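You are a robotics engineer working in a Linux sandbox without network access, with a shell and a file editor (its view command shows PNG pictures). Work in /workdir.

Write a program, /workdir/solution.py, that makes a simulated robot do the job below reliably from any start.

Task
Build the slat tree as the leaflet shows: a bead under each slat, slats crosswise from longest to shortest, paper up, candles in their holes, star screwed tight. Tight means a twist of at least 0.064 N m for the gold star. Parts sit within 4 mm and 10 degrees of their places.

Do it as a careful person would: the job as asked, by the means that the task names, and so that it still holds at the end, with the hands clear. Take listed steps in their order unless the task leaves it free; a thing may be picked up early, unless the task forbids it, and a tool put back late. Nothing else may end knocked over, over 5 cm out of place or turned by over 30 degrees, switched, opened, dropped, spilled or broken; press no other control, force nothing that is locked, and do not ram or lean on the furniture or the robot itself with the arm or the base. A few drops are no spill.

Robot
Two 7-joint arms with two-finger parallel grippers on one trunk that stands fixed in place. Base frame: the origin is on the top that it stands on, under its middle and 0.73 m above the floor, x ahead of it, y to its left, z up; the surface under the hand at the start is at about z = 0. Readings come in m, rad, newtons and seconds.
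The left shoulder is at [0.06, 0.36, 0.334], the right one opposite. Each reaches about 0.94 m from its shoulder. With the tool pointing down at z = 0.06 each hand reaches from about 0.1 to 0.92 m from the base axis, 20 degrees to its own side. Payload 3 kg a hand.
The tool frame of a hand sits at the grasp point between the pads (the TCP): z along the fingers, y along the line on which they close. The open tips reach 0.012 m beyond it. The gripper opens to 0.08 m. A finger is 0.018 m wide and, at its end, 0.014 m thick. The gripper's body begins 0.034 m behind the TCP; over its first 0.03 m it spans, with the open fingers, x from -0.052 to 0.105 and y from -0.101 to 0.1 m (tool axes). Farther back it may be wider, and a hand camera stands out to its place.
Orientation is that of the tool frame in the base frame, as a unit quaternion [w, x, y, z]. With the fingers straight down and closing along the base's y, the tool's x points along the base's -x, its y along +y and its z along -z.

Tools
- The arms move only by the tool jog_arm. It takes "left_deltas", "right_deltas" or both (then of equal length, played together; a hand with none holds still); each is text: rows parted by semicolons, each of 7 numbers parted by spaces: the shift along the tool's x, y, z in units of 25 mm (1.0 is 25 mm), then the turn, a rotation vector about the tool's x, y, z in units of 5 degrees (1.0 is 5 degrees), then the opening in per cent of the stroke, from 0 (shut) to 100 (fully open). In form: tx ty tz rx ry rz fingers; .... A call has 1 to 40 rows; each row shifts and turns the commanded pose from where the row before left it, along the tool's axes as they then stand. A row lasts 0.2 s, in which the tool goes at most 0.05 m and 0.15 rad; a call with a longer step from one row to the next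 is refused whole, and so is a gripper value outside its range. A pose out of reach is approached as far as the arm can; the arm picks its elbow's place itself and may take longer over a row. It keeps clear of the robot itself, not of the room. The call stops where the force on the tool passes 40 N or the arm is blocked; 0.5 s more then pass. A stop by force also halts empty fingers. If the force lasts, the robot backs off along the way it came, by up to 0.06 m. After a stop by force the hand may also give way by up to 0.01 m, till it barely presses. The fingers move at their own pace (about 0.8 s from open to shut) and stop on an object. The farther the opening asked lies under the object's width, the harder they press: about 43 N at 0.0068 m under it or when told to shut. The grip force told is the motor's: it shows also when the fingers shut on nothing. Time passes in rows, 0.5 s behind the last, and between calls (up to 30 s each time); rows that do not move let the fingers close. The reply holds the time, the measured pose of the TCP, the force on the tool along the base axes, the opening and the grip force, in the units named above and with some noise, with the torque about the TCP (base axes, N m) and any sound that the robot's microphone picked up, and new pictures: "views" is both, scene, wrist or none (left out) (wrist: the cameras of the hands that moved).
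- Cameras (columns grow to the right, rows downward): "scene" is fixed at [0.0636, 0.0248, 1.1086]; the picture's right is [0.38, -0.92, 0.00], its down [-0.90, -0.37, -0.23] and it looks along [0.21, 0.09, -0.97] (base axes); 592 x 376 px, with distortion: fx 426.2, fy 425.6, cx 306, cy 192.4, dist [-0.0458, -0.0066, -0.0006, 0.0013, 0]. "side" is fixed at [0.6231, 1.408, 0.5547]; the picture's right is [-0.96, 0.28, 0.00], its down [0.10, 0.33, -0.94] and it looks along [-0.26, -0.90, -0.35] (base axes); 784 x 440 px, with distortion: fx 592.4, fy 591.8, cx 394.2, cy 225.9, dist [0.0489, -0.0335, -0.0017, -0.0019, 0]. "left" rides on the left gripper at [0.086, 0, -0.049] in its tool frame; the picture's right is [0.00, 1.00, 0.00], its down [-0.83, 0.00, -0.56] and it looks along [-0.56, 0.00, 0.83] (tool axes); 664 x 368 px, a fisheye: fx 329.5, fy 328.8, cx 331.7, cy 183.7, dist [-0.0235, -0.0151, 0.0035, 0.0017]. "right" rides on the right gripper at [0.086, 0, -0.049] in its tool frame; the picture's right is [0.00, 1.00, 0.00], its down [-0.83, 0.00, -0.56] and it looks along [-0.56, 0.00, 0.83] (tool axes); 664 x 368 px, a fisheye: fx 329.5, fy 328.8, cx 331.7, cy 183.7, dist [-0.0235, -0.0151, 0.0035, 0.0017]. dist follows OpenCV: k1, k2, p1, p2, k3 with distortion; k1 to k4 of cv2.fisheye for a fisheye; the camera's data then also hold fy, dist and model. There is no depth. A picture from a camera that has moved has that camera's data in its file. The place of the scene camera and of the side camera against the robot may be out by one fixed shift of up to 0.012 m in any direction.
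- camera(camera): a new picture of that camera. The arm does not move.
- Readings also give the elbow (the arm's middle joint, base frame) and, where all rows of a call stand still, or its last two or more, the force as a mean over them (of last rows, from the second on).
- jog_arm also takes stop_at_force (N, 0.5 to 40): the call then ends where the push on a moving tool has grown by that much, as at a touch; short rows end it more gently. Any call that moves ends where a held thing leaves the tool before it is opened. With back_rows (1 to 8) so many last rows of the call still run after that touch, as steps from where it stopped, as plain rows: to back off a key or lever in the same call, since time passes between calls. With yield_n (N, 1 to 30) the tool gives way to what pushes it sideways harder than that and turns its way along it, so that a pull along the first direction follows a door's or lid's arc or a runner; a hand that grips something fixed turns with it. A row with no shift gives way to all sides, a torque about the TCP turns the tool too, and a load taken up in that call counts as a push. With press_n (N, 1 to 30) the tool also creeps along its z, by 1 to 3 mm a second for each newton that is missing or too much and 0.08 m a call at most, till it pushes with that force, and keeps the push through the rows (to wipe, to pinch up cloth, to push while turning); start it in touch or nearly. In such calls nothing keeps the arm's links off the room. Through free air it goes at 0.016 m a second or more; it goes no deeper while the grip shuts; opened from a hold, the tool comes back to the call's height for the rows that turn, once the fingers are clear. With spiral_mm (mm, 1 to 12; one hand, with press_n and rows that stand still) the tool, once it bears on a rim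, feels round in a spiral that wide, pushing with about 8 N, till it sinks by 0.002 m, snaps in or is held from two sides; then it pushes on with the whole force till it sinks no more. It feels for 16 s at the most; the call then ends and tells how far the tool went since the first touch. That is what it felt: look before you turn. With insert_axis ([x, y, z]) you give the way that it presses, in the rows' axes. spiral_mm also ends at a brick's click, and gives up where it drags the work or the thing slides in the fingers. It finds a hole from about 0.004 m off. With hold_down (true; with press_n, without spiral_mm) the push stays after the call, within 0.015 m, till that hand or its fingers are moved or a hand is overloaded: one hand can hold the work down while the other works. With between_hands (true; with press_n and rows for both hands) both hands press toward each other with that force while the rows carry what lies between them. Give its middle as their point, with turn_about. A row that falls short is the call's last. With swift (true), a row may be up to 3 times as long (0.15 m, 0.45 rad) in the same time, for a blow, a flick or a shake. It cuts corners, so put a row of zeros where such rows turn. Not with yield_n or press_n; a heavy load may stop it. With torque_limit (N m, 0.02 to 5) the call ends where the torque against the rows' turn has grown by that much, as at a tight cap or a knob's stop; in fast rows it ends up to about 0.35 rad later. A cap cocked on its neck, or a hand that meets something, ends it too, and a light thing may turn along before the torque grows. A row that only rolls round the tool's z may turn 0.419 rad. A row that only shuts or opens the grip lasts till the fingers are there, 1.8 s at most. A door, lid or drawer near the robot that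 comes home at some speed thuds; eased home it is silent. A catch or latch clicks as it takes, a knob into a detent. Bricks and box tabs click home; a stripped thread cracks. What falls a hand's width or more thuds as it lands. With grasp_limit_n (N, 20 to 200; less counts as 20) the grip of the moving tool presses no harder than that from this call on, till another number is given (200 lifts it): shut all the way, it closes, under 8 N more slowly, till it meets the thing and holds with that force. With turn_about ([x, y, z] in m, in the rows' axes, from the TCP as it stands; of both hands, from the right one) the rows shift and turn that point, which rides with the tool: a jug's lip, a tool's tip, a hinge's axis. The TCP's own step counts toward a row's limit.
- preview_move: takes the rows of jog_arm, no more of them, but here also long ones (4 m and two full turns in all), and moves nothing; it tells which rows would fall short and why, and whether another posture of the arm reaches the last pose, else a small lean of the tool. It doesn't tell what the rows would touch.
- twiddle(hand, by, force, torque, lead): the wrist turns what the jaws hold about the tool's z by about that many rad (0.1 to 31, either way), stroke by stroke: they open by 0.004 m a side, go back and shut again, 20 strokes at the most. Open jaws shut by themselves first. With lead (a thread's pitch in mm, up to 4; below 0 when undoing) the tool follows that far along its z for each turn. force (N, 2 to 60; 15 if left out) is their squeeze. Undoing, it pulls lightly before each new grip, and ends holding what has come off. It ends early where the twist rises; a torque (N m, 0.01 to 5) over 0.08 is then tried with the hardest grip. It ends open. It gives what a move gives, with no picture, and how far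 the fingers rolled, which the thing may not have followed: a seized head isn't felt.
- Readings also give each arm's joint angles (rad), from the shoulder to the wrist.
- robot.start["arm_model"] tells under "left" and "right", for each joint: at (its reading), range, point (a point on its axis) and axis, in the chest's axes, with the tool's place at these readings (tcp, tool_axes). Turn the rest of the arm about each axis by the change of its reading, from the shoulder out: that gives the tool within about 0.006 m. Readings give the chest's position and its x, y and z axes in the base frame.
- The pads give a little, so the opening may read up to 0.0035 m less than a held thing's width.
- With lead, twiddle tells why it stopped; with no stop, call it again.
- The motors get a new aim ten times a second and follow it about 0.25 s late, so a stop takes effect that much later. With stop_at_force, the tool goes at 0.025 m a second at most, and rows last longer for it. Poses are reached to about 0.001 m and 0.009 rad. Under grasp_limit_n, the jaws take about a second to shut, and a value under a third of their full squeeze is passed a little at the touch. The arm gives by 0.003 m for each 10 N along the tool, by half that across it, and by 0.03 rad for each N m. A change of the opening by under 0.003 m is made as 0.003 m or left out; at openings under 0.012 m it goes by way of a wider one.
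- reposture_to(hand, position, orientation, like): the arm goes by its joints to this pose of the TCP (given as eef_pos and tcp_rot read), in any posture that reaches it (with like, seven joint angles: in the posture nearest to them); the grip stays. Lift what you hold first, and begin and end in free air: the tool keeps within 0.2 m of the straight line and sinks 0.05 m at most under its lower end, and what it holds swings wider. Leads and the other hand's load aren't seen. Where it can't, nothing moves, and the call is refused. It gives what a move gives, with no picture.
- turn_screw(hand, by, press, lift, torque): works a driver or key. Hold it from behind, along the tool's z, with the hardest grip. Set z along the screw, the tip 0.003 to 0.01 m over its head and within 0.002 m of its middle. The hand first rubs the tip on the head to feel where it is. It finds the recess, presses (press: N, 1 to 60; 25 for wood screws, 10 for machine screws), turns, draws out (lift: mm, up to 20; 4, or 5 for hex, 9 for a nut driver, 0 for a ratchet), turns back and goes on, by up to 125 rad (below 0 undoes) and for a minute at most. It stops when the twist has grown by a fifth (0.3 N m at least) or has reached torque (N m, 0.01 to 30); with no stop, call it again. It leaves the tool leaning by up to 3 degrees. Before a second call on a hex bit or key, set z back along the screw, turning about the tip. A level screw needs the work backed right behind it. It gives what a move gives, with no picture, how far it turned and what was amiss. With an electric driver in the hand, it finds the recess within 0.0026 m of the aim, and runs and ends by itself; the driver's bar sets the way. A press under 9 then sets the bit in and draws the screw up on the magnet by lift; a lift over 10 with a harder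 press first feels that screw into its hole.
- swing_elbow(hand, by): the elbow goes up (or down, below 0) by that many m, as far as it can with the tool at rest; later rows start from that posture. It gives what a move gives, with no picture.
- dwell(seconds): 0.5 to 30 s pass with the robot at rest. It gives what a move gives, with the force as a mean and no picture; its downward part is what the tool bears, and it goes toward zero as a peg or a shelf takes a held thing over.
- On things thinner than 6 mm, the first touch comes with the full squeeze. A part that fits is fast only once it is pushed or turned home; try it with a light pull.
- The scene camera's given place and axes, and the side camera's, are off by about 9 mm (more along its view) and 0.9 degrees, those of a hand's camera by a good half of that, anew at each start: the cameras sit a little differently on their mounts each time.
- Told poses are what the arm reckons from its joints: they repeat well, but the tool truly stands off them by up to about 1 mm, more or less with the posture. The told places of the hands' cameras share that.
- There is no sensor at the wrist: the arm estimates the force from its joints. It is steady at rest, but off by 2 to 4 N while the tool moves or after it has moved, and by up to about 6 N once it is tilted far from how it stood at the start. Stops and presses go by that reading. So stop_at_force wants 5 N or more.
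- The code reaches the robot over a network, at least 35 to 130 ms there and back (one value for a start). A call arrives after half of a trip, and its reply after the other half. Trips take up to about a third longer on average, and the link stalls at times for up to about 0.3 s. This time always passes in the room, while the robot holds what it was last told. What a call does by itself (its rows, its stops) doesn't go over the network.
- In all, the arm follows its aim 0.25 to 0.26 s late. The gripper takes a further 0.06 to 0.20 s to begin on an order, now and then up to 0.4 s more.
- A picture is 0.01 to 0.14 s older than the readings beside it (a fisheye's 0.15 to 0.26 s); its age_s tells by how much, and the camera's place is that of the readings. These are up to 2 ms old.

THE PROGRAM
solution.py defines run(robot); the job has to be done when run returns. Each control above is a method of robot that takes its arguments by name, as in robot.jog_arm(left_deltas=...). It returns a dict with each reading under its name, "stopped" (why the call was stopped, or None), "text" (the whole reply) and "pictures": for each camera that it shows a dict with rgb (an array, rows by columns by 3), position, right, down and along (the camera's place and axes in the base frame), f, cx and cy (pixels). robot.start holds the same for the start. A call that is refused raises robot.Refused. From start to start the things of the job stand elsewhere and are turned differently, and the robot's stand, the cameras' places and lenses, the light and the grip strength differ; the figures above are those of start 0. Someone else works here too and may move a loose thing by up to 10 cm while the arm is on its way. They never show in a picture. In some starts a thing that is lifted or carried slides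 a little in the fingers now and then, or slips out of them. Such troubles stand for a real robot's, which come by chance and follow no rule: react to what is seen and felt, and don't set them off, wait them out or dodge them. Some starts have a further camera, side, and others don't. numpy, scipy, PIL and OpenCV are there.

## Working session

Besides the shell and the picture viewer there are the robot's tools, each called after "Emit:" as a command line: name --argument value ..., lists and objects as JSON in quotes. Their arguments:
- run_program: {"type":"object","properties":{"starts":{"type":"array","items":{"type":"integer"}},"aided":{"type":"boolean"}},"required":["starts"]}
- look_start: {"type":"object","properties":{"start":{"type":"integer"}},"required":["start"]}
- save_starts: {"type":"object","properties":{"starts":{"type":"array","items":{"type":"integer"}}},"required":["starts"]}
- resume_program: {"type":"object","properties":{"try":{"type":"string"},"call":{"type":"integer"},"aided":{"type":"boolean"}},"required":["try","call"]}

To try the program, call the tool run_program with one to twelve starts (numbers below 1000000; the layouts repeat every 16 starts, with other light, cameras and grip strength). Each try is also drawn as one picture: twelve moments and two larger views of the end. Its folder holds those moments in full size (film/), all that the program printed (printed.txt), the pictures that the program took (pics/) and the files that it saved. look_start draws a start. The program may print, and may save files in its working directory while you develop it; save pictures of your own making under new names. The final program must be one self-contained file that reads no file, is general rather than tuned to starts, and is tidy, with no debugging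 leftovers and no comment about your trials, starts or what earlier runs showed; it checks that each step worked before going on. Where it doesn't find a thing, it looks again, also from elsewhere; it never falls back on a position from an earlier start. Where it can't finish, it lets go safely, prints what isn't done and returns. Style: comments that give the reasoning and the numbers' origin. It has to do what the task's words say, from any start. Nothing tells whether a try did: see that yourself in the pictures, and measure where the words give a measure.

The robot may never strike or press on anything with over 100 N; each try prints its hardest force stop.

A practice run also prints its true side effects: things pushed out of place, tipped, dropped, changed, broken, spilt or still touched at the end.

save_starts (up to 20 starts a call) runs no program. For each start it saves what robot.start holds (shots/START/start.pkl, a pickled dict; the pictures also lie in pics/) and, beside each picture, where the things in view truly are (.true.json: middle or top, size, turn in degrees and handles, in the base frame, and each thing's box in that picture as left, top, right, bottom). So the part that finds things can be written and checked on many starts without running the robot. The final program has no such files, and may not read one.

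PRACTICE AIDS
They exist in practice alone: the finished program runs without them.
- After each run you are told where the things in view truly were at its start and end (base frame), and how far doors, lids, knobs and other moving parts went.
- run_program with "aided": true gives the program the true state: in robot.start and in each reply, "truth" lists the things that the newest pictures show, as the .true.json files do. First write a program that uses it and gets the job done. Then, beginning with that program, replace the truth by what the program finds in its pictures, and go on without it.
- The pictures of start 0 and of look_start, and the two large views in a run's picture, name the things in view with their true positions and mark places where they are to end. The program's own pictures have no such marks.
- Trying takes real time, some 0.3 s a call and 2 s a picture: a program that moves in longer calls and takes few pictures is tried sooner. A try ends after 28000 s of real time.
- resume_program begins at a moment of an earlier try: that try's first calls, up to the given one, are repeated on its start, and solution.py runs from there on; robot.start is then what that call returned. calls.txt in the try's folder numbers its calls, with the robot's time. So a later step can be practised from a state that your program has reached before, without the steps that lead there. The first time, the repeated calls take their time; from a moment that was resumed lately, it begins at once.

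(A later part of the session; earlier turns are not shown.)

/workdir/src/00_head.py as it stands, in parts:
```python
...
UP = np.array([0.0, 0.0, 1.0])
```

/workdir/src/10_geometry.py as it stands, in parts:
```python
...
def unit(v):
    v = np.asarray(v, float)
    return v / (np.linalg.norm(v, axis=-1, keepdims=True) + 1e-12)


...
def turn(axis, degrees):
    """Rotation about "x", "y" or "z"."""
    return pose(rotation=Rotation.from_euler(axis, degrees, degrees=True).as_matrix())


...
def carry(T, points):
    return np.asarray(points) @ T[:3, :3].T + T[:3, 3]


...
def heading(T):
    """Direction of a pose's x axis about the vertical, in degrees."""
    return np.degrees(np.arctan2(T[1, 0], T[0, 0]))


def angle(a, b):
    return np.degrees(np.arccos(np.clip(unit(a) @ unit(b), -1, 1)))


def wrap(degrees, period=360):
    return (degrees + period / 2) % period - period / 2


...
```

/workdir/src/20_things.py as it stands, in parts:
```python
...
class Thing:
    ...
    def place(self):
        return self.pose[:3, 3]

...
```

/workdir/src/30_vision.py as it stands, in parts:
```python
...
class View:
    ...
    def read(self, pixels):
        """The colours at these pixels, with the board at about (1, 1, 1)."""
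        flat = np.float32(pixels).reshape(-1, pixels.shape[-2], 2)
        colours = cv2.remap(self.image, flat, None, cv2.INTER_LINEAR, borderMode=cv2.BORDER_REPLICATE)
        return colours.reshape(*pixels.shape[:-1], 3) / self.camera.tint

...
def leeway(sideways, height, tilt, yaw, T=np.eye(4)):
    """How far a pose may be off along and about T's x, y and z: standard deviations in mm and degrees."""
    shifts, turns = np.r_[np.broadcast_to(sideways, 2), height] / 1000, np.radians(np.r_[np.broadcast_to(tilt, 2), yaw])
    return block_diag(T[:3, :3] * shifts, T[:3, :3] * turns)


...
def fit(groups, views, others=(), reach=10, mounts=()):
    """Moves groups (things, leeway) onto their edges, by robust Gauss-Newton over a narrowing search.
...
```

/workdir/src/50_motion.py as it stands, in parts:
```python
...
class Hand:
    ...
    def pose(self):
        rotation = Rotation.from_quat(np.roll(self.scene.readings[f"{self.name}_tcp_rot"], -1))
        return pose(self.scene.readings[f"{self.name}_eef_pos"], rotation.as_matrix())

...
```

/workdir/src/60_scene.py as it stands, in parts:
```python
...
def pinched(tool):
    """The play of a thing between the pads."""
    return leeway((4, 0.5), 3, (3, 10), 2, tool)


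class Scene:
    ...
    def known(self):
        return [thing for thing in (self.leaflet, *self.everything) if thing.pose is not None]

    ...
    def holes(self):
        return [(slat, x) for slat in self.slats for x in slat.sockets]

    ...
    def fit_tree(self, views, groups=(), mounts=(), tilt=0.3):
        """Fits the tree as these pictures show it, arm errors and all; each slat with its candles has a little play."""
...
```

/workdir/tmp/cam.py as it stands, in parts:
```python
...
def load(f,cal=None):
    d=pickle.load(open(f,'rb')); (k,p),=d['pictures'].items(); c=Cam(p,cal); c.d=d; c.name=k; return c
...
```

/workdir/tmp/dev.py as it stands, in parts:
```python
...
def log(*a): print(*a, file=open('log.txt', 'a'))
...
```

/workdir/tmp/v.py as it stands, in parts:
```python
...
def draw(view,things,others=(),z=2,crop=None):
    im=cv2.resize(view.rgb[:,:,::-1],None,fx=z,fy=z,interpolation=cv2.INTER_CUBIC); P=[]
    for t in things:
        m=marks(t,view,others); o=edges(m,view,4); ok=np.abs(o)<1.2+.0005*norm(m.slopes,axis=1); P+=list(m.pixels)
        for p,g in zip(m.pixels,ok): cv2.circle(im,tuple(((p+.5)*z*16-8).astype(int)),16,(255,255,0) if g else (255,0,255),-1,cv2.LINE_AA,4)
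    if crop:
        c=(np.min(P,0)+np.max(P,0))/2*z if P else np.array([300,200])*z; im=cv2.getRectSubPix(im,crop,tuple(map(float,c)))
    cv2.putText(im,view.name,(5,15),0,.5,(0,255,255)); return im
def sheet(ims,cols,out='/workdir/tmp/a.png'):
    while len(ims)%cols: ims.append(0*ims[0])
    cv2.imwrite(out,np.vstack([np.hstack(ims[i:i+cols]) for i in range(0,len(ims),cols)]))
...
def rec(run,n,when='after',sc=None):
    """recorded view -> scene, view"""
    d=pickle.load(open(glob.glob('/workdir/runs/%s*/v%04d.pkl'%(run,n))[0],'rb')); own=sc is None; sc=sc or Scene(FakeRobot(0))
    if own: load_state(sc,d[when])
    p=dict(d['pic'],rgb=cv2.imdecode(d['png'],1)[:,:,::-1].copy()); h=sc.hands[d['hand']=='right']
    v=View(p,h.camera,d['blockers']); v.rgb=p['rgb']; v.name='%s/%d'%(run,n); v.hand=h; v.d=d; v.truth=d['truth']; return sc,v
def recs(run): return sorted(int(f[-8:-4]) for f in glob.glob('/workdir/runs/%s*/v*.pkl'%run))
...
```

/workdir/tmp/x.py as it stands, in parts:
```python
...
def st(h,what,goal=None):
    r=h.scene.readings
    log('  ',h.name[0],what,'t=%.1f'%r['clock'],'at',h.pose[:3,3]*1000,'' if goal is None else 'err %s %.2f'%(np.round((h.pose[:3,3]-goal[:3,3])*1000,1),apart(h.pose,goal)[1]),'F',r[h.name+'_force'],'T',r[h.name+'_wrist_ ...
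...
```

```bash
cd /workdir
for s in 16 19 24 29; do echo "== $s"; grep -E "^STEP|TROUBLE|==" runs/032_start$s/log.txt | awk '{printf "%s|", $0}' | sed -e 's/STEP //g; s/ real [0-9]* cpu [0-9]*//g; s/call //g; s/  TROUBLE/T:/g' | cut -c1-900; echo; done; awk '/^STEP 12 0/,/^STEP 12 2/' runs/032_start19/log.txt | grep -v "  off" | cut -c1-190 | head -70
```

```text
== 16
0 0 59 t=136|1 0 79 t=172|2 0 100 t=208|3 0 120 t=242|4 0 139 t=276|5 0 160 t=311|6 0 180 t=344|7 0 201 t=381|8 0 221 t=415|9 0 240 t=446|10 0 258 t=474|11 0 278 t=508|12 0 299 t=544|12 1 322 t=574|  == unblock|T: the candle is out of both hands' reach|12 1 364 t=683|T: the candle isn't where it was|12 1 396 t=757|T: the candle isn't where it was|12 1 428 t=833|12 2 463 t=878|T: the candle doesn't go into its hole|12 2 574 t=1072|12 3 592 t=1097|T: the tree isn't where it was|12 3 633 t=1184|  == lay_aside|T: the candle isn't where it was|12 3 670 t=1271|T: the tree isn't where it was|12 3 713 t=1367|T: the tree isn't where it was|12 3 746 t=1446|T: the tree isn't where it was|12 3 782 t=1529|T: the tree isn't where it was|  == lay_aside|

== 19
0 0 61 t=165|1 0 84 t=206|  == lay_aside|  == unblock|  == unblock|T: the right hand fell short: stopped in row 8 (right hand): the force on the tool passed its limit at 40 N (the readings are from after the stop); the commanded pose is now the measured one|1 0 149 t=390|  == unblock|  == lay_aside|2 0 197 t=516|3 0 221 t=556|4 0 243 t=605|5 0 262 t=636|6 0 280 t=663|7 0 299 t=726|8 0 320 t=776|9 0 341 t=823|10 0 360 t=858|11 0 379 t=889|12 0 398 t=921|12 1 422 t=985|12 2 445 t=1019|T: the candle doesn't go into its hole|12 2 524 t=1144|12 3 563 t=1197|T: the tree isn't where it was|12 2 608 t=1298|12 3 626 t=1326|T: the tree isn't where it was|12 2 705 t=1494|12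 3 726 t=1545|  == unblock|T: the candle is out of both hands' reach|12 1 763 t=1641|  == unblock|T: the candle is out of both hands' reach|12 1 793 t=1717|  == unblock|T: the candle is out of both hands' reach|12 1 823 t=1786|  

== 24
T: the right hand fell short: stopped in row 7 (right hand): the arm was blocked; the commanded pose is now the measured one|0 0 56 t=119|1 0 90 t=179|2 0 112 t=218|3 0 133 t=257|4 0 154 t=295|5 0 177 t=333|6 0 198 t=370|7 0 220 t=410|8 0 241 t=445|9 0 265 t=484|10 0 284 t=513|11 0 305 t=548|  == unblock|12 0 339 t=608|T: the candle doesn't go into its hole|12 0 409 t=705|T: the candle doesn't go into its hole|12 0 471 t=789|T: the candle doesn't go into its hole|12 0 533 t=874|12 1 556 t=902|12 2 603 t=964|12 3 628 t=1002|12 4 654 t=1039|T: the right hand fell short: out of reach|12 1 702 t=1138|T: the tree isn't where it was|12 1 735 t=1200|  == lay_aside|  == unblock|T: the candle is out of both hands' reach|12 1 805 t=1335|T: the tree isn't where it was|12 1 851 t=1428|T: the candle doesn't go into its hole|12 1 914 t=1520|T: the candle doesn't go into its hole|  == lay_aside|

== 29
0 0 59 t=130|T: the bead isn't where it was|0 0 93 t=202|1 0 111 t=236|2 0 130 t=267|3 0 149 t=297|4 0 169 t=331|  == unblock|T: the fingers missed the bead|4 0 214 t=427|  == unblock|  == unblock|5 0 251 t=494|6 0 271 t=530|7 0 292 t=565|  == unblock|8 0 322 t=624|9 0 341 t=657|  == unblock|10 0 371 t=731|11 0 390 t=763|12 0 410 t=800|12 1 434 t=837|T: the candle doesn't go into its hole|12 0 511 t=951|T: the tree isn't where it was|12 1 545 t=1021|12 2 564 t=1051|T: the tree isn't where it was|12 1 629 t=1165|T: the tree isn't where it was|12 1 663 t=1235|T: the right hand fell short: out of reach|T: no free way for the right arm|T: no free way for the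 right arm|T: no free way for the right arm|  == lay_aside|

STEP 12 0 call 398 t=921 real 1613 cpu 308
     way candle 0.6s left cost 5.0 grasp 0.0 lean 22 yaw 133
   #399 repo r t=925 [ 400.6 -329.1  540. ] F [-0.7 -1.5 -1.2] Tz 0.04 gap 42.5  
   #400 jog_ l t=926 [-240.2  740.6  419.9] F [-1.8 -0.1 -0.7] Tz -0.03 gap 23.5  
   #401 repo l t=959 [289.2 848.  350.4] F [ 0.2  1.8 -1.1] Tz 0.09 gap 23.5  
   #402 repo l t=963 [438.3 224.3 247.1] F [ 0.3 -0.8 -2.6] Tz -0.04 gap 23.5  
   #403 repo l t=966 [ 402.1 -181.6  104.3] F [-0.2 -0.6 -1.7] Tz -0.14 gap 23.5  
   #405 camera left
     fit candle True 0.85/0.77 [ 405.8 -183.3    9.1] h93.8 ERR [ 0.7 -1.9 -0.5] tilt 4/0
   #406 jog_ l t=968 [ 405.9 -183.5  105. ] F [-0.2  0.  -2. ] Tz 0.01 gap 23.5  
   #407 jog_ l t=971 [ 404.8 -181.7   43.9] F [-0.2 -0.9 -0.8] Tz 0.05 gap 23.5 stop_=10  
   #408 jog_ l t=972 [ 404.9 -181.2   44. ] F [ 0.9 -0.6 -1.5] Tz 0.03 gap 10.2  
   #409 jog_ l t=973 [ 404.6 -183.   105.2] F [ 0.7 -1.8 -0.8] Tz -0.13 gap 10.2  
   #410 repo l t=975 [ 356.5 -122.9  127.3] F [ 1.3 -0.3 -2.8] Tz -0.01 gap 10.2  
   #412 camera left
     fit candle True 0.86/0.78 [ 356.1 -120.9   91.9] h44.3 ERR [-0.2  1.2 -0.6] tilt 3/1
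     tree 1 0.84/0.15 [358.1 -19.7   9.5] h-0.4 tilt 0.04 held-rod(tool) [ 93.7   1.2 -37.9] grip [11.3  0.5 33.6]
   #413 jog_ l t=977 [ 357.8 -126.   114.4] F [ 1.5 -0.5 -0.6] Tz 0.09 gap 10.2  
   #415 camera left
     fit candle True 0.78/0.77 [ 357.2 -122.    78.5] h44.3 ERR [-0.8  2.9 -1. ] tilt 2/2
     tree 1 0.87/0.14 [358.3 -19.5   9.3] h-0.3 tilt 0.04 held-rod(tool) [ 93.2   0.3 -42.4] grip [11.1  0.3 33.9]
   #416 jog_ l t=980 [ 358.3 -126.5  102.2] F [ 0.6 -1.2  0.4] Tz 0.01 gap 10.2 stop_=6  
   #418 camera left
   #419 jog_ l t=982 [ 358.3 -126.5  102.1] F [ 0.6 -1.5  0. ] Tz 0.01 gap 24.1  
   #420 jog_ l t=984 [ 358.2 -126.5  127.1] F [1.6 0.  0.3] Tz -0.10 gap 24.1  
   #422 camera left
     tree 1 0.88/0.23 [358.2 -19.8   9.4] h-0.4 tilt 0.06 
     fit candle True 0.93/0.85 [ 357.3 -122.    68. ] h89.5 ERR [-0.4  0.9 -1.5] tilt 1/3
STEP 12 1 call 422 t=985 real 1750 cpu 345
     way candle 0.7s left cost 4.5 grasp 0.0 lean 23 yaw 134
   #423 repo l t=986 [ 357.9 -125.6  147.2] F [ 1.   0.  -0.2] Tz -0.15 gap 24.1  
   #424 repo l t=988 [ 402.4 -223.8  104.8] F [ 0.7  0.6 -1.5] Tz -0.04 gap 24.1  
   #426 camera left
     fit candle True 0.79/0.77 [ 406.2 -225.1    9.1] h81.0 ERR [ 0.8 -1.7 -0.5] tilt 5/0
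   #427 jog_ l t=990 [ 405.  -224.4  105. ] F [ 1.2 -0.4 -1.9] Tz -0.09 gap 24.1  
   #428 jog_ l t=993 [ 405.5 -224.5   44.4] F [ 0.1 -0.9  0.6] Tz 0.04 gap 24.1 stop_=10  
   #429 jog_ l t=994 [ 405.5 -224.5   44.5] F [ 0.3 -0.3 -0.3] Tz 0.06 gap 10.2  
   #430 jog_ l t=996 [ 404.5 -224.4  104. ] F [ 0.4  0.9 -1.6] Tz -0.10 gap 10.2  
   #431 repo l t=1006 [285.8 152.4 310.2] F [-0.6 -0.9  0.1] Tz 0.27 gap 10.2  
   #432 repo l t=1008 [359.7  84.4 148.3] F [-1.3  0.8 -0.7] Tz 0.16 gap 10.2  
   #433 repo l t=1009 [359.7  85.  127.7] F [-1.  -1.3 -0.6] Tz 0.22 gap 10.2  
   #435 camera left
     fit candle True 0.89/0.79 [358.6  80.3  92.1] h-136.0 ERR [-1.2 -1.8 -0.4] tilt 2/1
     tree 1 0.86/0.13 [357.5 -20.1   9.3] h-0.4 tilt 0.02 held-rod(tool) [ 93.3   0.  -36.9] grip [ 8.8 -1.  35.1]
   #436 jog_ l t=1012 [357.9  87.9 115.5] F [-0.2 -1.8 -0.7] Tz 0.24 gap 10.2  
   #438 camera left
     fit candle True 0.94/0.71 [357.5  81.5  79.8] h-136.0 ERR [-0.4 -2.2 -0.7] tilt 1/2
     tree 1 0.86/0.13 [357.8 -19.9   9.5] h-0.4 tilt 0.03 held-rod(tool) [ 92.5  -1.  -41.2] grip [ 8.6 -0.7 35.3]
   #439 jog_ l t=1015 [359.1  87.4 103.1] F [-1.2 -2.9 -1.4] Tz 0.25 gap 10.2 stop_=6  
   #441 camera left
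   #442 jog_ l t=1017 [359.2  87.4 102.2] F [-0.9 -2.6 -1.5] Tz 0.24 gap 24.1  
   #443 jog_ l t=1018 [359.4  87.  127.2] F [ 0.  -1.  -1.8] Tz 0.03 gap 24.1  
   #445 camera left
     tree 1 0.84/0.19 [357.3 -20.2   9.4] h-0.5 tilt 0.07 
     fit candle True 0.94/0.85 [358.8  82.   68.3] h89.4 ERR [-1.3 -1.3 -1.2] tilt 1/2
STEP 12 2 call 445 t=1019 real 1841 cpu 353
```

```bash
cd /workdir && cat > tmp/lg.sh <<'EOF'
#!/bin/bash
# lg.sh run from to : compact log between call numbers
awk -v a=$2 -v b=$3 '/^   #/{n=substr($1,2)+0} n>=a && n<=b' /workdir/runs/$1/log.txt | grep -v -e "  off" -e " camera " | sed -E 's/ +/ /g; s/\[ /[/g; s/ \]/]/g; s/ t=[0-9]+//; s/held-rod\(tool\) \[[^]]*\] //; s/ Tz -?[0-9.]+//' | cut -c1-${4:-150}
EOF
chmod +x tmp/lg.sh; tmp/lg.sh 032_start19 449 496; cat tmp/show.py
```

```text
 fit candle True 0.94/0.75 [407.2 -262.3 9.1] h86.6 ERR [1.1 0.6 -0.5] tilt 6/0
 #451 jog_ l [405.6 -262.9 104.8] F [-1.2 -1.4 -1.1] gap 24.1 
 #452 jog_ l [405.7 -263. 44.2] F [-1.4 -0.2 -1.6] gap 24.1 stop_=10 
 #453 jog_ l [405.7 -263. 44.3] F [-1.3 -0.4 -1.5] gap 10.2 
 #454 jog_ l [405.8 -263.6 104.3] F [-2.1 -2. -1.1] gap 10.2 
 #455 repo l [220.5 68.3 309.6] F [1.8 -2.2 -0.7] gap 10.2 
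 #456 repo l [268.2 -20.2 154.5] F [0. 0.5 0.] gap 10.2 
 fit candle True 0.88/0.79 [270.8 -20.5 118.8] h-120.1 ERR [1.7 -0.5 -0.8] tilt 2/0
 tree 1 0.72/0.28 [356.9 -20.1 9.5] h-0.5 tilt 0.01 grip [10.9 -0.5 34.3]
 #459 jog_ l [266.4 -18.9 142.5] F [0.4 -0.6 0.] gap 10.2 
 fit candle True 0.85/0.80 [270.9 -19.4 106.3] h-120.3 ERR [1. -0.3 -1.3] tilt 5/2
 tree 1 0.69/0.26 [356.9 -20.1 9.1] h-0.5 tilt 0.01 grip [10.4 -0.7 34.9]
 #462 jog_ l [268.3 -19.6 130.1] F [1. -1.9 1.5] gap 10.2 stop_=6 
 #465 jog_ l [268.2 -18. 141.8] F [0.5 -0.4 0.5] gap 10.2 
 #466 jog_ l [268.1 -21.1 142.7] F [-0.7 0. -0.1] gap 10.2 
 fit candle True 0.94/0.71 [269.9 -20.7 106.3] h-120.4 ERR [0.9 0.3 -1.2] tilt 2/3
 tree 1 0.70/0.26 [356.9 -19.9 9.4] h-0.4 tilt 0.01 grip [10.3 -0.3 34.8]
 #469 repo r [367.2 -138.4 195.4] F [-3.6 0.1 -1.1] gap 42.5 
 tree 2 0.77/0.77 [357.2 -20. 9.5] h-0.3 tilt 0.07 grip [9. -0.2 35.7]
 #472 jog_ l [267.7 -18.5 131.3] F [-0.1 -0.4 0.3] gap 10.2 stop_=6 
 #475 jog_ l [267.5 -18.2 143.2] F [1. -1.4 -1.] gap 10.2 
 #476 jog_ l [267.5 -19.8 142.] F [0.6 -1. -0.4] gap 10.2 
 fit candle True 0.85/0.78 [266.8 -20.4 106.7] h-120.1 ERR [1.2 -0.2 -0.] tilt 8/4
 tree 1 0.71/0.25 [357.1 -19.9 9.7] h-0.4 tilt 0.02 grip [11.7 -0.6 33.4]
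 #479 repo r [368.4 -136.4 194.5] F [-5.1 0. -2.9] gap 42.5 
 tree 2 0.79/0.77 [357.3 -20. 9.8] h-0.4 tilt 0.08 grip [10. -0.7 34.7]
 #482 jog_ l [268.7 -19.4 131.9] F [0.6 -0.2 -0.9] gap 10.2 stop_=6 
 #485 jog_ l [268.2 -18.7 142.6] F [0. 0.1 0.] gap 10.2 
 #486 jog_ l [268.4 -18.8 142.6] F [0.1 0.1 0.1] gap 10.2 
 fit candle True 0.81/0.80 [271.1 -19.3 106.5] h-120.4 ERR [0.8 -0.3 -1.] tilt 1/1
 tree 1 0.69/0.26 [357. -20.1 9.6] h-0.4 tilt 0.01 grip [10.1 -0.7 34.8]
 #489 repo r [369.6 -136.4 196.1] F [-4.7 -2. -1.2] gap 42.5 
 tree 2 0.77/0.78 [357.5 -20.1 9.7] h-0.6 tilt 0.07 grip [9. -0.7 35.5]
 #492 jog_ l [266.8 -18.8 131.] F [0. -0.8 1.] gap 10.2 stop_=6 
 #495 jog_ l [266.7 -19.1 142.2] F [-0.3 -0.3 -0.3] gap 10.2 
 TROUBLE the candle doesn't go into its hole
 #496 repo r [399.5 -330.6 540.3] F [-1.3 1.6 -1.3] gap 42.5 
# show.py run n n n ... : overlays (after fits)
exec(open('/workdir/tmp/v.py').read())
ims=[]
for n in sys.argv[2:]:
    sc,v=rec(sys.argv[1],int(n.strip('b')),'before' if 'b' in n else 'after'); ims.append(draw(v,sc.known()[1:],sc.known(),z=1.5 if len(sys.argv)>3 else 2))
sheet(ims,2 if len(ims)>1 else 1)
```

```bash
cd /workdir && python tmp/show.py 032_start19 461 464 468 471 && grep -n "def " tmp/v.py
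```

```text
6:    def __init__(s,layout=0): s.start=pickle.load(open('/workdir/shots/%d/start.pkl'%layout,'rb'))
9:def loadview(sc,f,gap=.08):
16:def draw(view,things,others=(),z=2,crop=None):
24:def sheet(ims,cols,out='/workdir/tmp/a.png'):
27:def truth(layout):
33:def truethings(layout):
42:def survey(s):
44:def cams(sc): return ' '.join(str(np.r_[h.camera.correction[:3,3]*1000,np.degrees(rotvec(h.camera.correction))]) for h in sc.hands)
45:def residuals(t,views,others,reach=4):
51:def rep(name,R,**sel):
53:def close(f,gap=.044):
60:def rect(v,T,xs,ys,z,res=.0001):
62:def tune(build,x0,cases,rounds=6,reach=4):
86:_dev=open('/workdir/tmp/dev.py').read(); exec(_dev[_dev.index('def dump_state'):_dev.index('def flush')])
87:def rec(run,n,when='after',sc=None):
93:def recs(run): return sorted(int(f[-8:-4]) for f in glob.glob('/workdir/runs/%s*/v*.pkl'%run))
94:def tru(v,t):
98:def ckpt(run,n):
```

View /workdir/tmp/a.png

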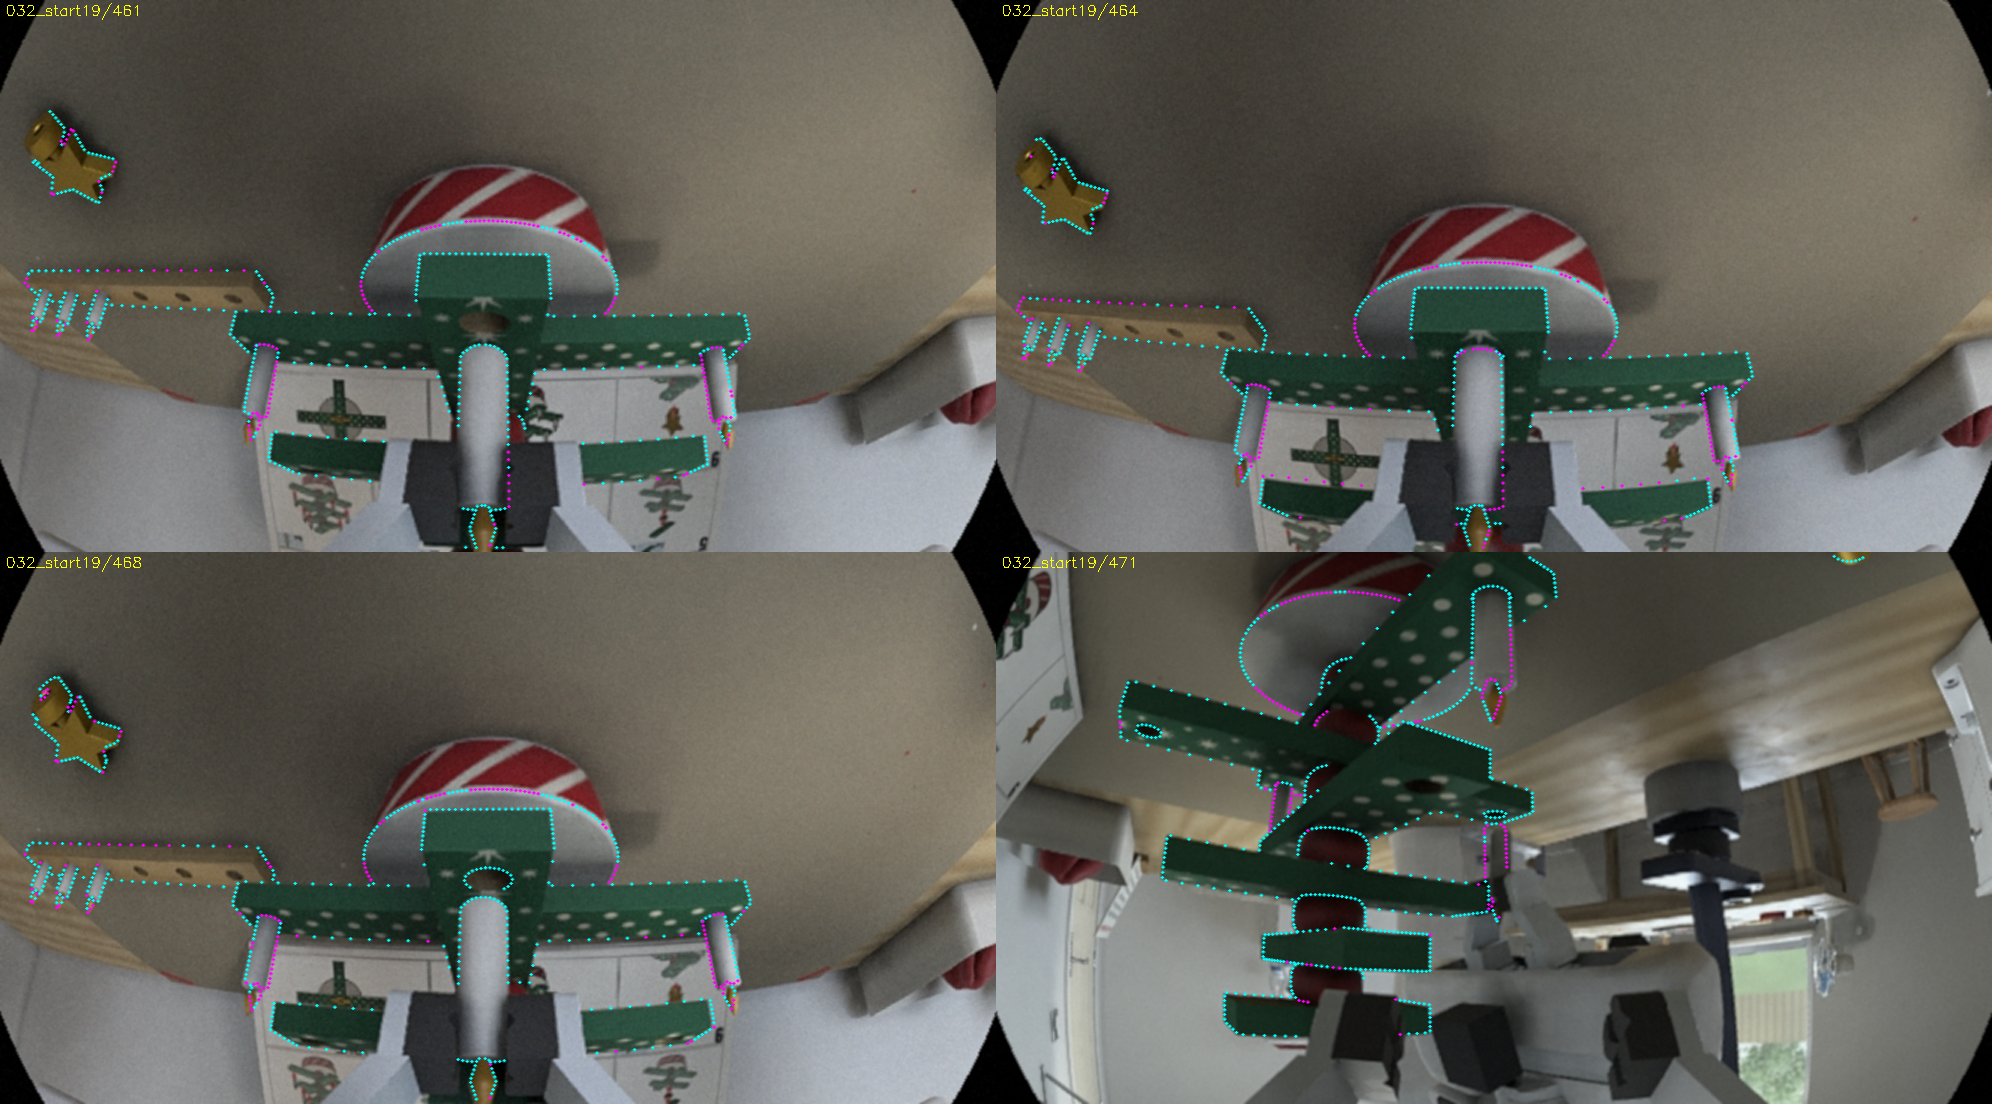

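```bash
cd /workdir && sed -n 86,102p tmp/v.py && cat > tmp/c1.py <<'EOF'
exec(open('/workdir/tmp/v.py').read())
def cases(runs):
    for run in runs:
        nominal=None; first=False
        for n in recs(run):
            r=pickle.load(open(glob.glob('/workdir/runs/%s*/v%04d.pkl'%(run,n))[0],'rb')); st=r['before']
            held=[i for i,h in enumerate(st['hands']) if h[1] is not None and h[1]>=16]
            if not held: nominal=None; continue
            i=held[0]
            if nominal is None: nominal=st['hands'][i][2].copy(); k=0
            if r['hand']!=('left','right')[i] or len(st['stack'])<12: continue
            k+=1
            if k<=2: yield run,n,i,nominal,k
def truerel(sc,v,h):
    c=h.load; cen=carry(c.pose,(0,0,.0245)); L=[x for x in v.truth if 'candle' in x['name']]
    x=min(L,key=lambda x:norm(cen-x['centre']),default=None)
    if x is None or norm(cen-x['centre'])>.008: return None
    slat,hx=min(sc.holes(),key=lambda o:norm(carry(o[0].pose,(o[1],0,0))-c.place))
    S=[y for y in v.truth if 'slat' in y['name'] and abs(y['size'][0]-slat.length)<.005]
    if not S or norm(carry(slat.pose,(hx,0,0))-c.place)>.04: return None
    ax=np.mean([y['centre'][:2] for y in v.truth if norm(np.array(y['centre'][:2])-sc.foot.place[:2])<.004],axis=0)
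    T=pose(np.r_[ax,S[0]['centre'][2]])@turn('z',heading(slat.pose)+wrap(S[0]['yaw']-heading(slat.pose),180))
    return slat,hx,carry(T,(hx,0,0)),np.array(x['centre']),x['tilt']
if __name__=='__main__':
  for run,n,i,nom,k in cases(['032_start%d'%s for s in (16,19,24,29)]):
    sc,v=rec(run,n,'before'); h=sc.hands[i]; t=truerel(sc,v,h)
    if not t: continue
    slat,hx,th,tc,tilt=t; d=unit((h.load.place-v.pose[:3,3])*[1,1,0]); B=np.array([d,np.cross(UP,d),UP])
    cen=lambda:carry(h.load.pose,(0,0,.0245)); out=[]
    h.load.pose=h.pose@nom; out.append(B@(cen()-tc)*1000); t0=angle(h.load.pose[:3,2],UP)
    for sp in (leeway((2,.5),2,(1,.7),1,h.pose),pinched(h.pose)):
        h.load.pose=h.pose@nom; fit([([h.load],sp)],[v],sc.known()); out.append(B@(cen()-tc)*1000)
    try: sc.fit_tree([v])
    except Trouble: continue
    print(run[-2:],n,k,'lean %.0f'%angle(-h.pose[:3,2],UP),'tilt %.0f/%d'%(t0,tilt),'nom/tight/loose',*out,'hole',B@(carry(slat.pose,(hx,0,0))-th)*1000)
EOF
cat >> tmp/c1.py <<'EOF'
EOF
sed -i '1a np.set_printoptions(precision=1,suppress=True,linewidth=200,sign="+",floatmode="fixed")' tmp/c1.py; python tmp/c1.py
```

```text
_dev=open('/workdir/tmp/dev.py').read(); exec(_dev[_dev.index('def dump_state'):_dev.index('def flush')])
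def rec(run,n,when='after',sc=None):
    """recorded view -> scene, view"""
    d=pickle.load(open(glob.glob('/workdir/runs/%s*/v%04d.pkl'%(run,n))[0],'rb')); own=sc is None; sc=sc or Scene(FakeRobot(0))
    if own: load_state(sc,d[when])
    p=dict(d['pic'],rgb=cv2.imdecode(d['png'],1)[:,:,::-1].copy()); h=sc.hands[d['hand']=='right']
    v=View(p,h.camera,d['blockers']); v.rgb=p['rgb']; v.name='%s/%d'%(run,n); v.hand=h; v.d=d; v.truth=d['truth']; return sc,v
def recs(run): return sorted(int(f[-8:-4]) for f in glob.glob('/workdir/runs/%s*/v*.pkl'%run))
def tru(v,t):
    key=t.name.split()[-1]; c=carry(t.pose,(0,0,.0245 if key=='candle' else 0))
    L=[x for x in v.truth if key in x['name'] and (key!='slat' or abs(x['size'][0]-t.length)<.005)]
    x=min(L,key=lambda x:norm(c-x['centre'])); return c-x['centre'],x
def ckpt(run,n):
    sc=Scene(FakeRobot(0)); load_state(sc,pickle.load(open(glob.glob('/workdir/runs/%s*/ck.pkl'%run)[0],'rb'))[n]); return sc
16 312 1 lean 22 tilt 0/1 nom/tight/loose [+0.2 +0.3 -0.5] [+2.5 -0.4 -1.0] [+3.5 -0.4 -1.1] hole [+1.0 -1.2 -0.0]
16 315 2 lean 23 tilt 2/2 nom/tight/loose [+0.2 -0.6 -0.1] [+2.2 -1.0 -0.5] [+4.3 -1.0 -0.5] hole [+0.6 -1.2 +0.0]
16 439 1 lean 14 tilt 0/0 nom/tight/loose [+0.5 +0.3 +0.5] [+0.4 +1.3 +0.5] [+0.3 +1.3 +0.5] hole [-0.4 +0.8 +0.7]
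16 442 2 lean 14 tilt 0/0 nom/tight/loose [+0.6 +0.2 +0.1] [+1.3 +1.2 -0.3] [+2.7 +1.2 -0.8] hole [-0.3 +0.6 +0.8]
16 478 1 lean 22 tilt 0/0 nom/tight/loose [-1.0 -0.7 -0.4] [+2.3 +0.5 -0.5] [+2.6 +0.5 -0.6] hole [+0.8 +0.1 +0.1]
16 481 2 lean 22 tilt 1/0 nom/tight/loose [-0.7 -0.1 -0.0] [+1.0 +1.1 +0.5] [+4.5 +1.1 -0.7] hole [+0.4 +0.2 +0.3]
19 412 1 lean 22 tilt 0/1 nom/tight/loose [-1.1 -0.6 -0.2] [+0.3 +0.3 -0.6] [+1.2 +0.3 -0.6] hole [-0.0 +1.5 -0.2]
19 415 2 lean 24 tilt 3/2 nom/tight/loose [-0.6 +0.3 -0.6] [+1.5 +0.9 -1.1] [+2.8 +0.9 -1.0] hole [+0.1 +1.4 -0.2]
19 435 1 lean 22 tilt 0/1 nom/tight/loose [-1.7 -0.4 -0.0] [+0.7 -1.1 -0.3] [+1.8 -1.2 -0.4] hole [+0.5 -0.4 +0.2]
19 438 2 lean 24 tilt 2/2 nom/tight/loose [-1.2 -0.1 -0.4] [+1.1 -0.3 -0.6] [+2.0 -0.3 -0.7] hole [+0.3 -0.1 +0.3]
19 458 1 lean 22 tilt 0/0 nom/tight/loose [+0.3 -0.0 -0.1] [+1.1 -0.4 -0.8] [+1.7 -0.4 -0.8] hole [-1.7 +0.4 +0.5]
19 461 2 lean 24 tilt 2/2 nom/tight/loose [+0.8 +0.2 -0.3] [+1.6 -0.2 -1.2] [+0.9 -0.2 -1.2] hole [-1.7 +0.3 +0.4]
24 353 1 lean 22 tilt 0/1 nom/tight/loose [-0.6 +0.7 -0.0] [+1.0 +0.8 -1.1] [+2.4 +0.8 -1.4] hole [+0.0 +0.8 -0.5]
24 356 2 lean 25 tilt 3/3 nom/tight/loose [+0.2 +0.7 -0.4] [+1.6 +1.1 -1.2] [+3.1 +1.1 -1.5] hole [+0.1 +1.1 -0.6]
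24 571 1 lean 22 tilt 0/0 nom/tight/loose [-0.6 +0.2 -0.1] [+1.3 -0.4 +0.1] [-1.9 -0.5 +1.6] hole [+0.8 -0.8 +0.7]
24 574 2 lean 21 tilt 1/1 nom/tight/loose [-0.2 +0.5 -0.9] [+1.9 -0.1 -0.5] [+0.4 -0.1 -0.0] hole [+0.6 -0.7 +0.8]
24 618 1 lean 22 tilt 0/1 nom/tight/loose [+0.6 -0.3 +0.0] [+1.6 +0.1 -0.1] [+1.8 +0.1 -0.2] hole [+0.8 -0.2 +0.4]
24 621 2 lean 21 tilt 0/1 nom/tight/loose [+0.6 -0.7 +0.1] [+1.8 -0.1 -0.1] [+2.8 -0.0 -0.0] hole [+0.7 -0.2 +0.6]
24 644 1 lean 14 tilt 0/0 nom/tight/loose [-0.7 +0.1 +0.1] [+0.2 -0.3 -0.3] [-2.0 -0.3 +0.5] hole [-0.2 -0.3 -0.1]
24 647 2 lean 10 tilt 3/3 nom/tight/loose [-0.4 +0.3 +0.6] [+0.9 +0.1 -0.6] [+2.0 +0.1 -1.3] hole [+0.0 -0.1 -0.1]
24 817 1 lean 14 tilt 0/3 nom/tight/loose [-0.8 -0.2 -0.2] [-0.9 -1.0 +0.3] [-2.3 -1.0 +0.7] hole [+0.5 -0.2 +0.6]
29 424 1 lean 22 tilt 0/1 nom/tight/loose [-1.1 -0.4 +0.2] [+0.0 +1.3 +0.9] [+3.4 +3.2 -0.1] hole [+0.8 +1.8 -0.3]
29 427 2 lean 28 tilt 8/9 nom/tight/loose [-1.2 -0.3 -0.4] [+0.1 +1.6 +0.5] [+3.5 +3.1 +0.0] hole [+1.4 +1.8 +0.2]
29 445 1 lean 22 tilt 0/0 nom/tight/loose [-1.3 -0.3 +0.6] [-1.4 -1.4 +1.6] [-2.4 -1.4 +1.8] hole [-0.3 -0.7 +0.6]
29 448 2 lean 21 tilt 1/1 nom/tight/loose [-0.9 -0.3 +0.6] [-1.4 -1.0 +1.3] [-1.7 -1.0 +1.5] hole [-0.1 -0.6 +0.5]
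29 579 1 lean 22 tilt 0/0 nom/tight/loose [+0.2 -0.5 +0.4] [+3.3 -0.6 -0.0] [+4.1 -0.6 -0.1] hole [+1.1 +0.2 +0.4]
29 582 2 lean 23 tilt 1/1 nom/tight/loose [+0.2 -0.6 +0.3] [+3.5 -0.8 -0.1] [+4.1 -0.7 -0.1] hole [+1.1 +0.2 +0.6]
```

```bash
cd /workdir && sed -n 16,26p tmp/v.py && cat > tmp/q1.py <<'EOF'
exec(open('/workdir/tmp/c1.py').read().split("if __name__")[0])
ims=[]
want={('16',312),('16',478),('29',424),('29',579),('24',571),('29',445),('19',458),('24',644)}
for run,n,i,nom,k in cases(['032_start%d'%s for s in (16,19,24,29)]):
    if (run[-2:],n) in want:
        sc,v=rec(run,n,'before'); h=sc.hands[i]; h.load.pose=h.pose@nom
        im=draw(v,[h.load],sc.known(),z=3.5); ims.append(im[int(190*3.5):,int(285*3.5):int(375*3.5)])
sheet(ims,4)
EOF
python tmp/q1.py
```

```text
def draw(view,things,others=(),z=2,crop=None):
    im=cv2.resize(view.rgb[:,:,::-1],None,fx=z,fy=z,interpolation=cv2.INTER_CUBIC); P=[]
    for t in things:
        m=marks(t,view,others); o=edges(m,view,4); ok=np.abs(o)<1.2+.0005*norm(m.slopes,axis=1); P+=list(m.pixels)
        for p,g in zip(m.pixels,ok): cv2.circle(im,tuple(((p+.5)*z*16-8).astype(int)),16,(255,255,0) if g else (255,0,255),-1,cv2.LINE_AA,4)
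    if crop:
        c=(np.min(P,0)+np.max(P,0))/2*z if P else np.array([300,200])*z; im=cv2.getRectSubPix(im,crop,tuple(map(float,c)))
    cv2.putText(im,view.name,(5,15),0,.5,(0,255,255)); return im
def sheet(ims,cols,out='/workdir/tmp/a.png'):
    while len(ims)%cols: ims.append(0*ims[0])
    cv2.imwrite(out,np.vstack([np.hstack(ims[i:i+cols]) for i in range(0,len(ims),cols)]))
```

View /workdir/tmp/a.png

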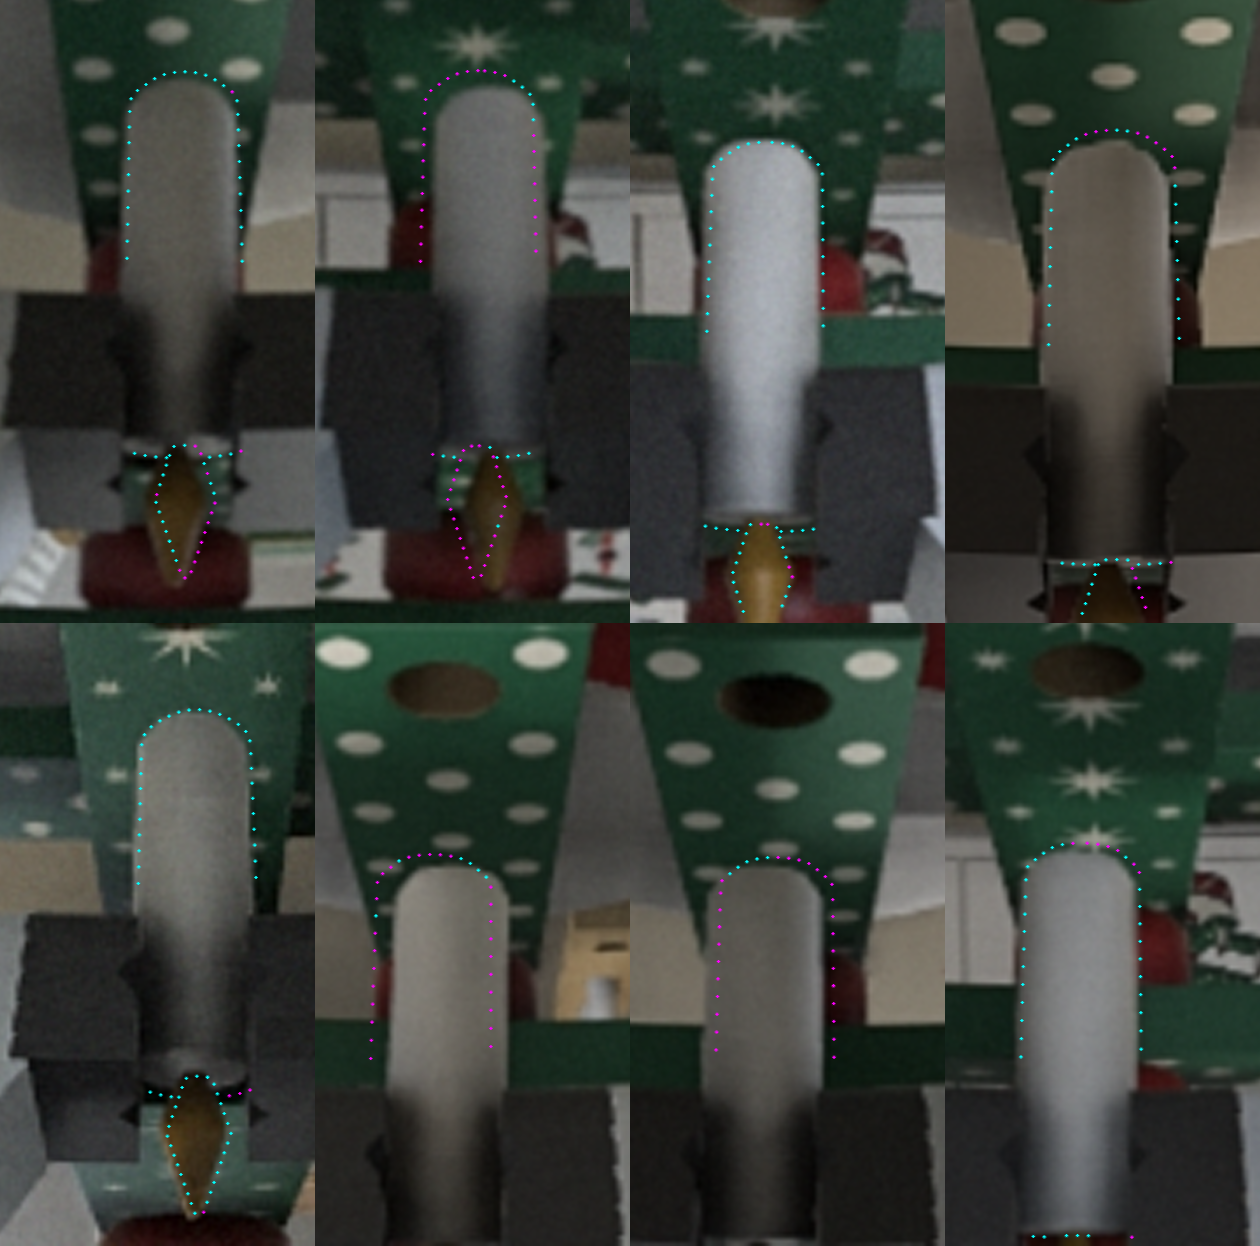

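```bash
cd /workdir && cat > tmp/ev.py <<'EOF'
# ev.py run : when do free candles appear at odd places (truth)
import sys,glob,pickle,numpy as np
for run in sys.argv[1:]:
    seen=[]; print('==',run)
    for f in sorted(glob.glob('/workdir/runs/%s*/v*.pkl'%run)):
        d=pickle.load(open(f,'rb')); st=d['before']
        held=[st['poses'][h[1]][:3,3] for h in st['hands'] if h[1] is not None]
        for x in d['truth'] or []:
            c=np.array(x['centre'])
            if 'candle' in x['name'] and not any(np.linalg.norm(c-p)<.035 for p in held) and abs(c[2]-.034)>.001 and not any(np.linalg.norm(c-s)<.0025 for s in seen):
                seen.append(c); print(d['n'],(c*1000).astype(int),x['tilt'],end=' | ')
    print()
EOF
python tmp/ev.py 032_start16 032_start19 032_start24 032_start29; tmp/lg.sh 032_start19 548 575
```

```text
== 032_start16
322 [358 126  94] 5 | 463 [358 332  94] 2 | 592 [272 229 120] 1 | 
== 032_start19
422 [ 358 -123   94] 3 | 441 [ 358 -122   97] 2 | 445 [360  83  94] 2 | 563 [280 -19 117] 22 | 626 [283 -19 116] 31 | 626 [261 -19 123] 0 | 713 [266 -38  15] 90 | 726 [286 -20 114] 41 | 
== 032_start24
556 [337 369  94] 3 | 589 [337 368  98] 1 | 603 [334 161  93] 8 | 628 [248 265 121] 2 | 654 [424 266 121] 2 | 705 [337 366 105] 3 | 711 [330 369  94] 3 | 711 [348 158  88] 25 | 711 [248 261 121] 2 | 711 [424 271 121] 2 | 820 [330 367 100] 1 | 827 [350 156  88] 37 | 861 [248 263 124] 2 | 868 [337 364 110] 5 | 890 [350 149  75] 91 | 926 [334 368  97] 2 | 
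== 032_start29
434 [359 283  93] 7 | 451 [359 282  99] 6 | 521 [362 284  86] 5 | 564 [356  78  94] 1 | 633 [355  85 112] 12 | 639 [353  78  94] 9 | 670 [349  79  94] 9 | 
 #550 jog_ l [267.4 -18.4 143.2] F [-0.1 -0.6 -1.2] gap 10.2 
 #551 jog_ l [268.5 -17.4 142.2] F [0.8 0.9 -0.3] gap 10.2 
 fit candle True 0.83/0.80 [270.4 -18.2 106.] h-121.2 ERR [-0.1 0.1 -0.5] tilt 1/3
 tree 1 0.70/0.26 [357.1 -19.9 9.5] h-0.7 tilt 0.01 grip [10. -0.5 35.]
 #554 repo r [369.1 -135. 195.5] F [-3.3 -0.4 -0.1] gap 42.5 
 tree 2 0.77/0.78 [357.5 -20. 9.6] h-0.6 tilt 0.07 grip [9.2 -0.5 35.7]
 #557 jog_ l [268.3 -18.7 130.8] F [-1.7 -0.2 -1.8] gap 10.2 stop_=6 
 #560 jog_ l [268.3 -18.6 130.7] F [-1.4 -0.2 -1.9] gap 24.1 
 #561 jog_ l [268.1 -18.2 156.4] F [0.1 -0.2 -0.2] gap 24.1 
 tree 1 0.73/0.30 [357. -20.1 9.4] h-0.6 tilt 0.04 
 fit candle True 0.85/0.84 [270.4 -18.1 94.1] h-1.1 ERR [-8.4 0.4 1.5] tilt 3/22
STEP 12 3 call 563 real 2380 cpu 384
 way candle 0.8s right cost 3.8 grasp 0.0 lean 22 yaw -150
 #564 repo l [220.3 69.7 177.] F [-0.4 -0.9 -0.3] gap 24.1 
 #565 repo l [347.4 547.5 400.8] F [0.7 -2.1 -0.5] gap 24.1 
 #566 repo l [-240.1 740.2 420.3] F [1.2 1.1 -1.5] gap 24.1 
 #567 jog_ r [369.2 -135.2 195.7] F [-2.7 -1.1 0.4] gap 23.5 
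 #568 repo r [403.2 -307.7 104.7] F [-3. -0.7 0.4] gap 23.5 
 fit candle True 0.72/0.75 [403. -305.9 9.3] h88.4 ERR [-1.5 -0.4 -0.2] tilt 2/0
 #571 jog_ r [405.1 -307.3 104.6] F [-2.9 0.3 0.4] gap 23.5 
 #572 jog_ r [402.8 -306.2 44.2] F [-2.8 1. -0.4] gap 23.5 stop_=10 
 #573 jog_ r [402.7 -306.2 44.] F [-2.8 1. -0.6] gap 10.2 
 #574 jog_ r [404.3 -307.6 105.2] F [-3.7 0.8 -2.2] gap 10.2 
 #575 repo r [405.1 -307.6 125.1] F [-2.5 -0.5 -0.4] gap 10.2 
```

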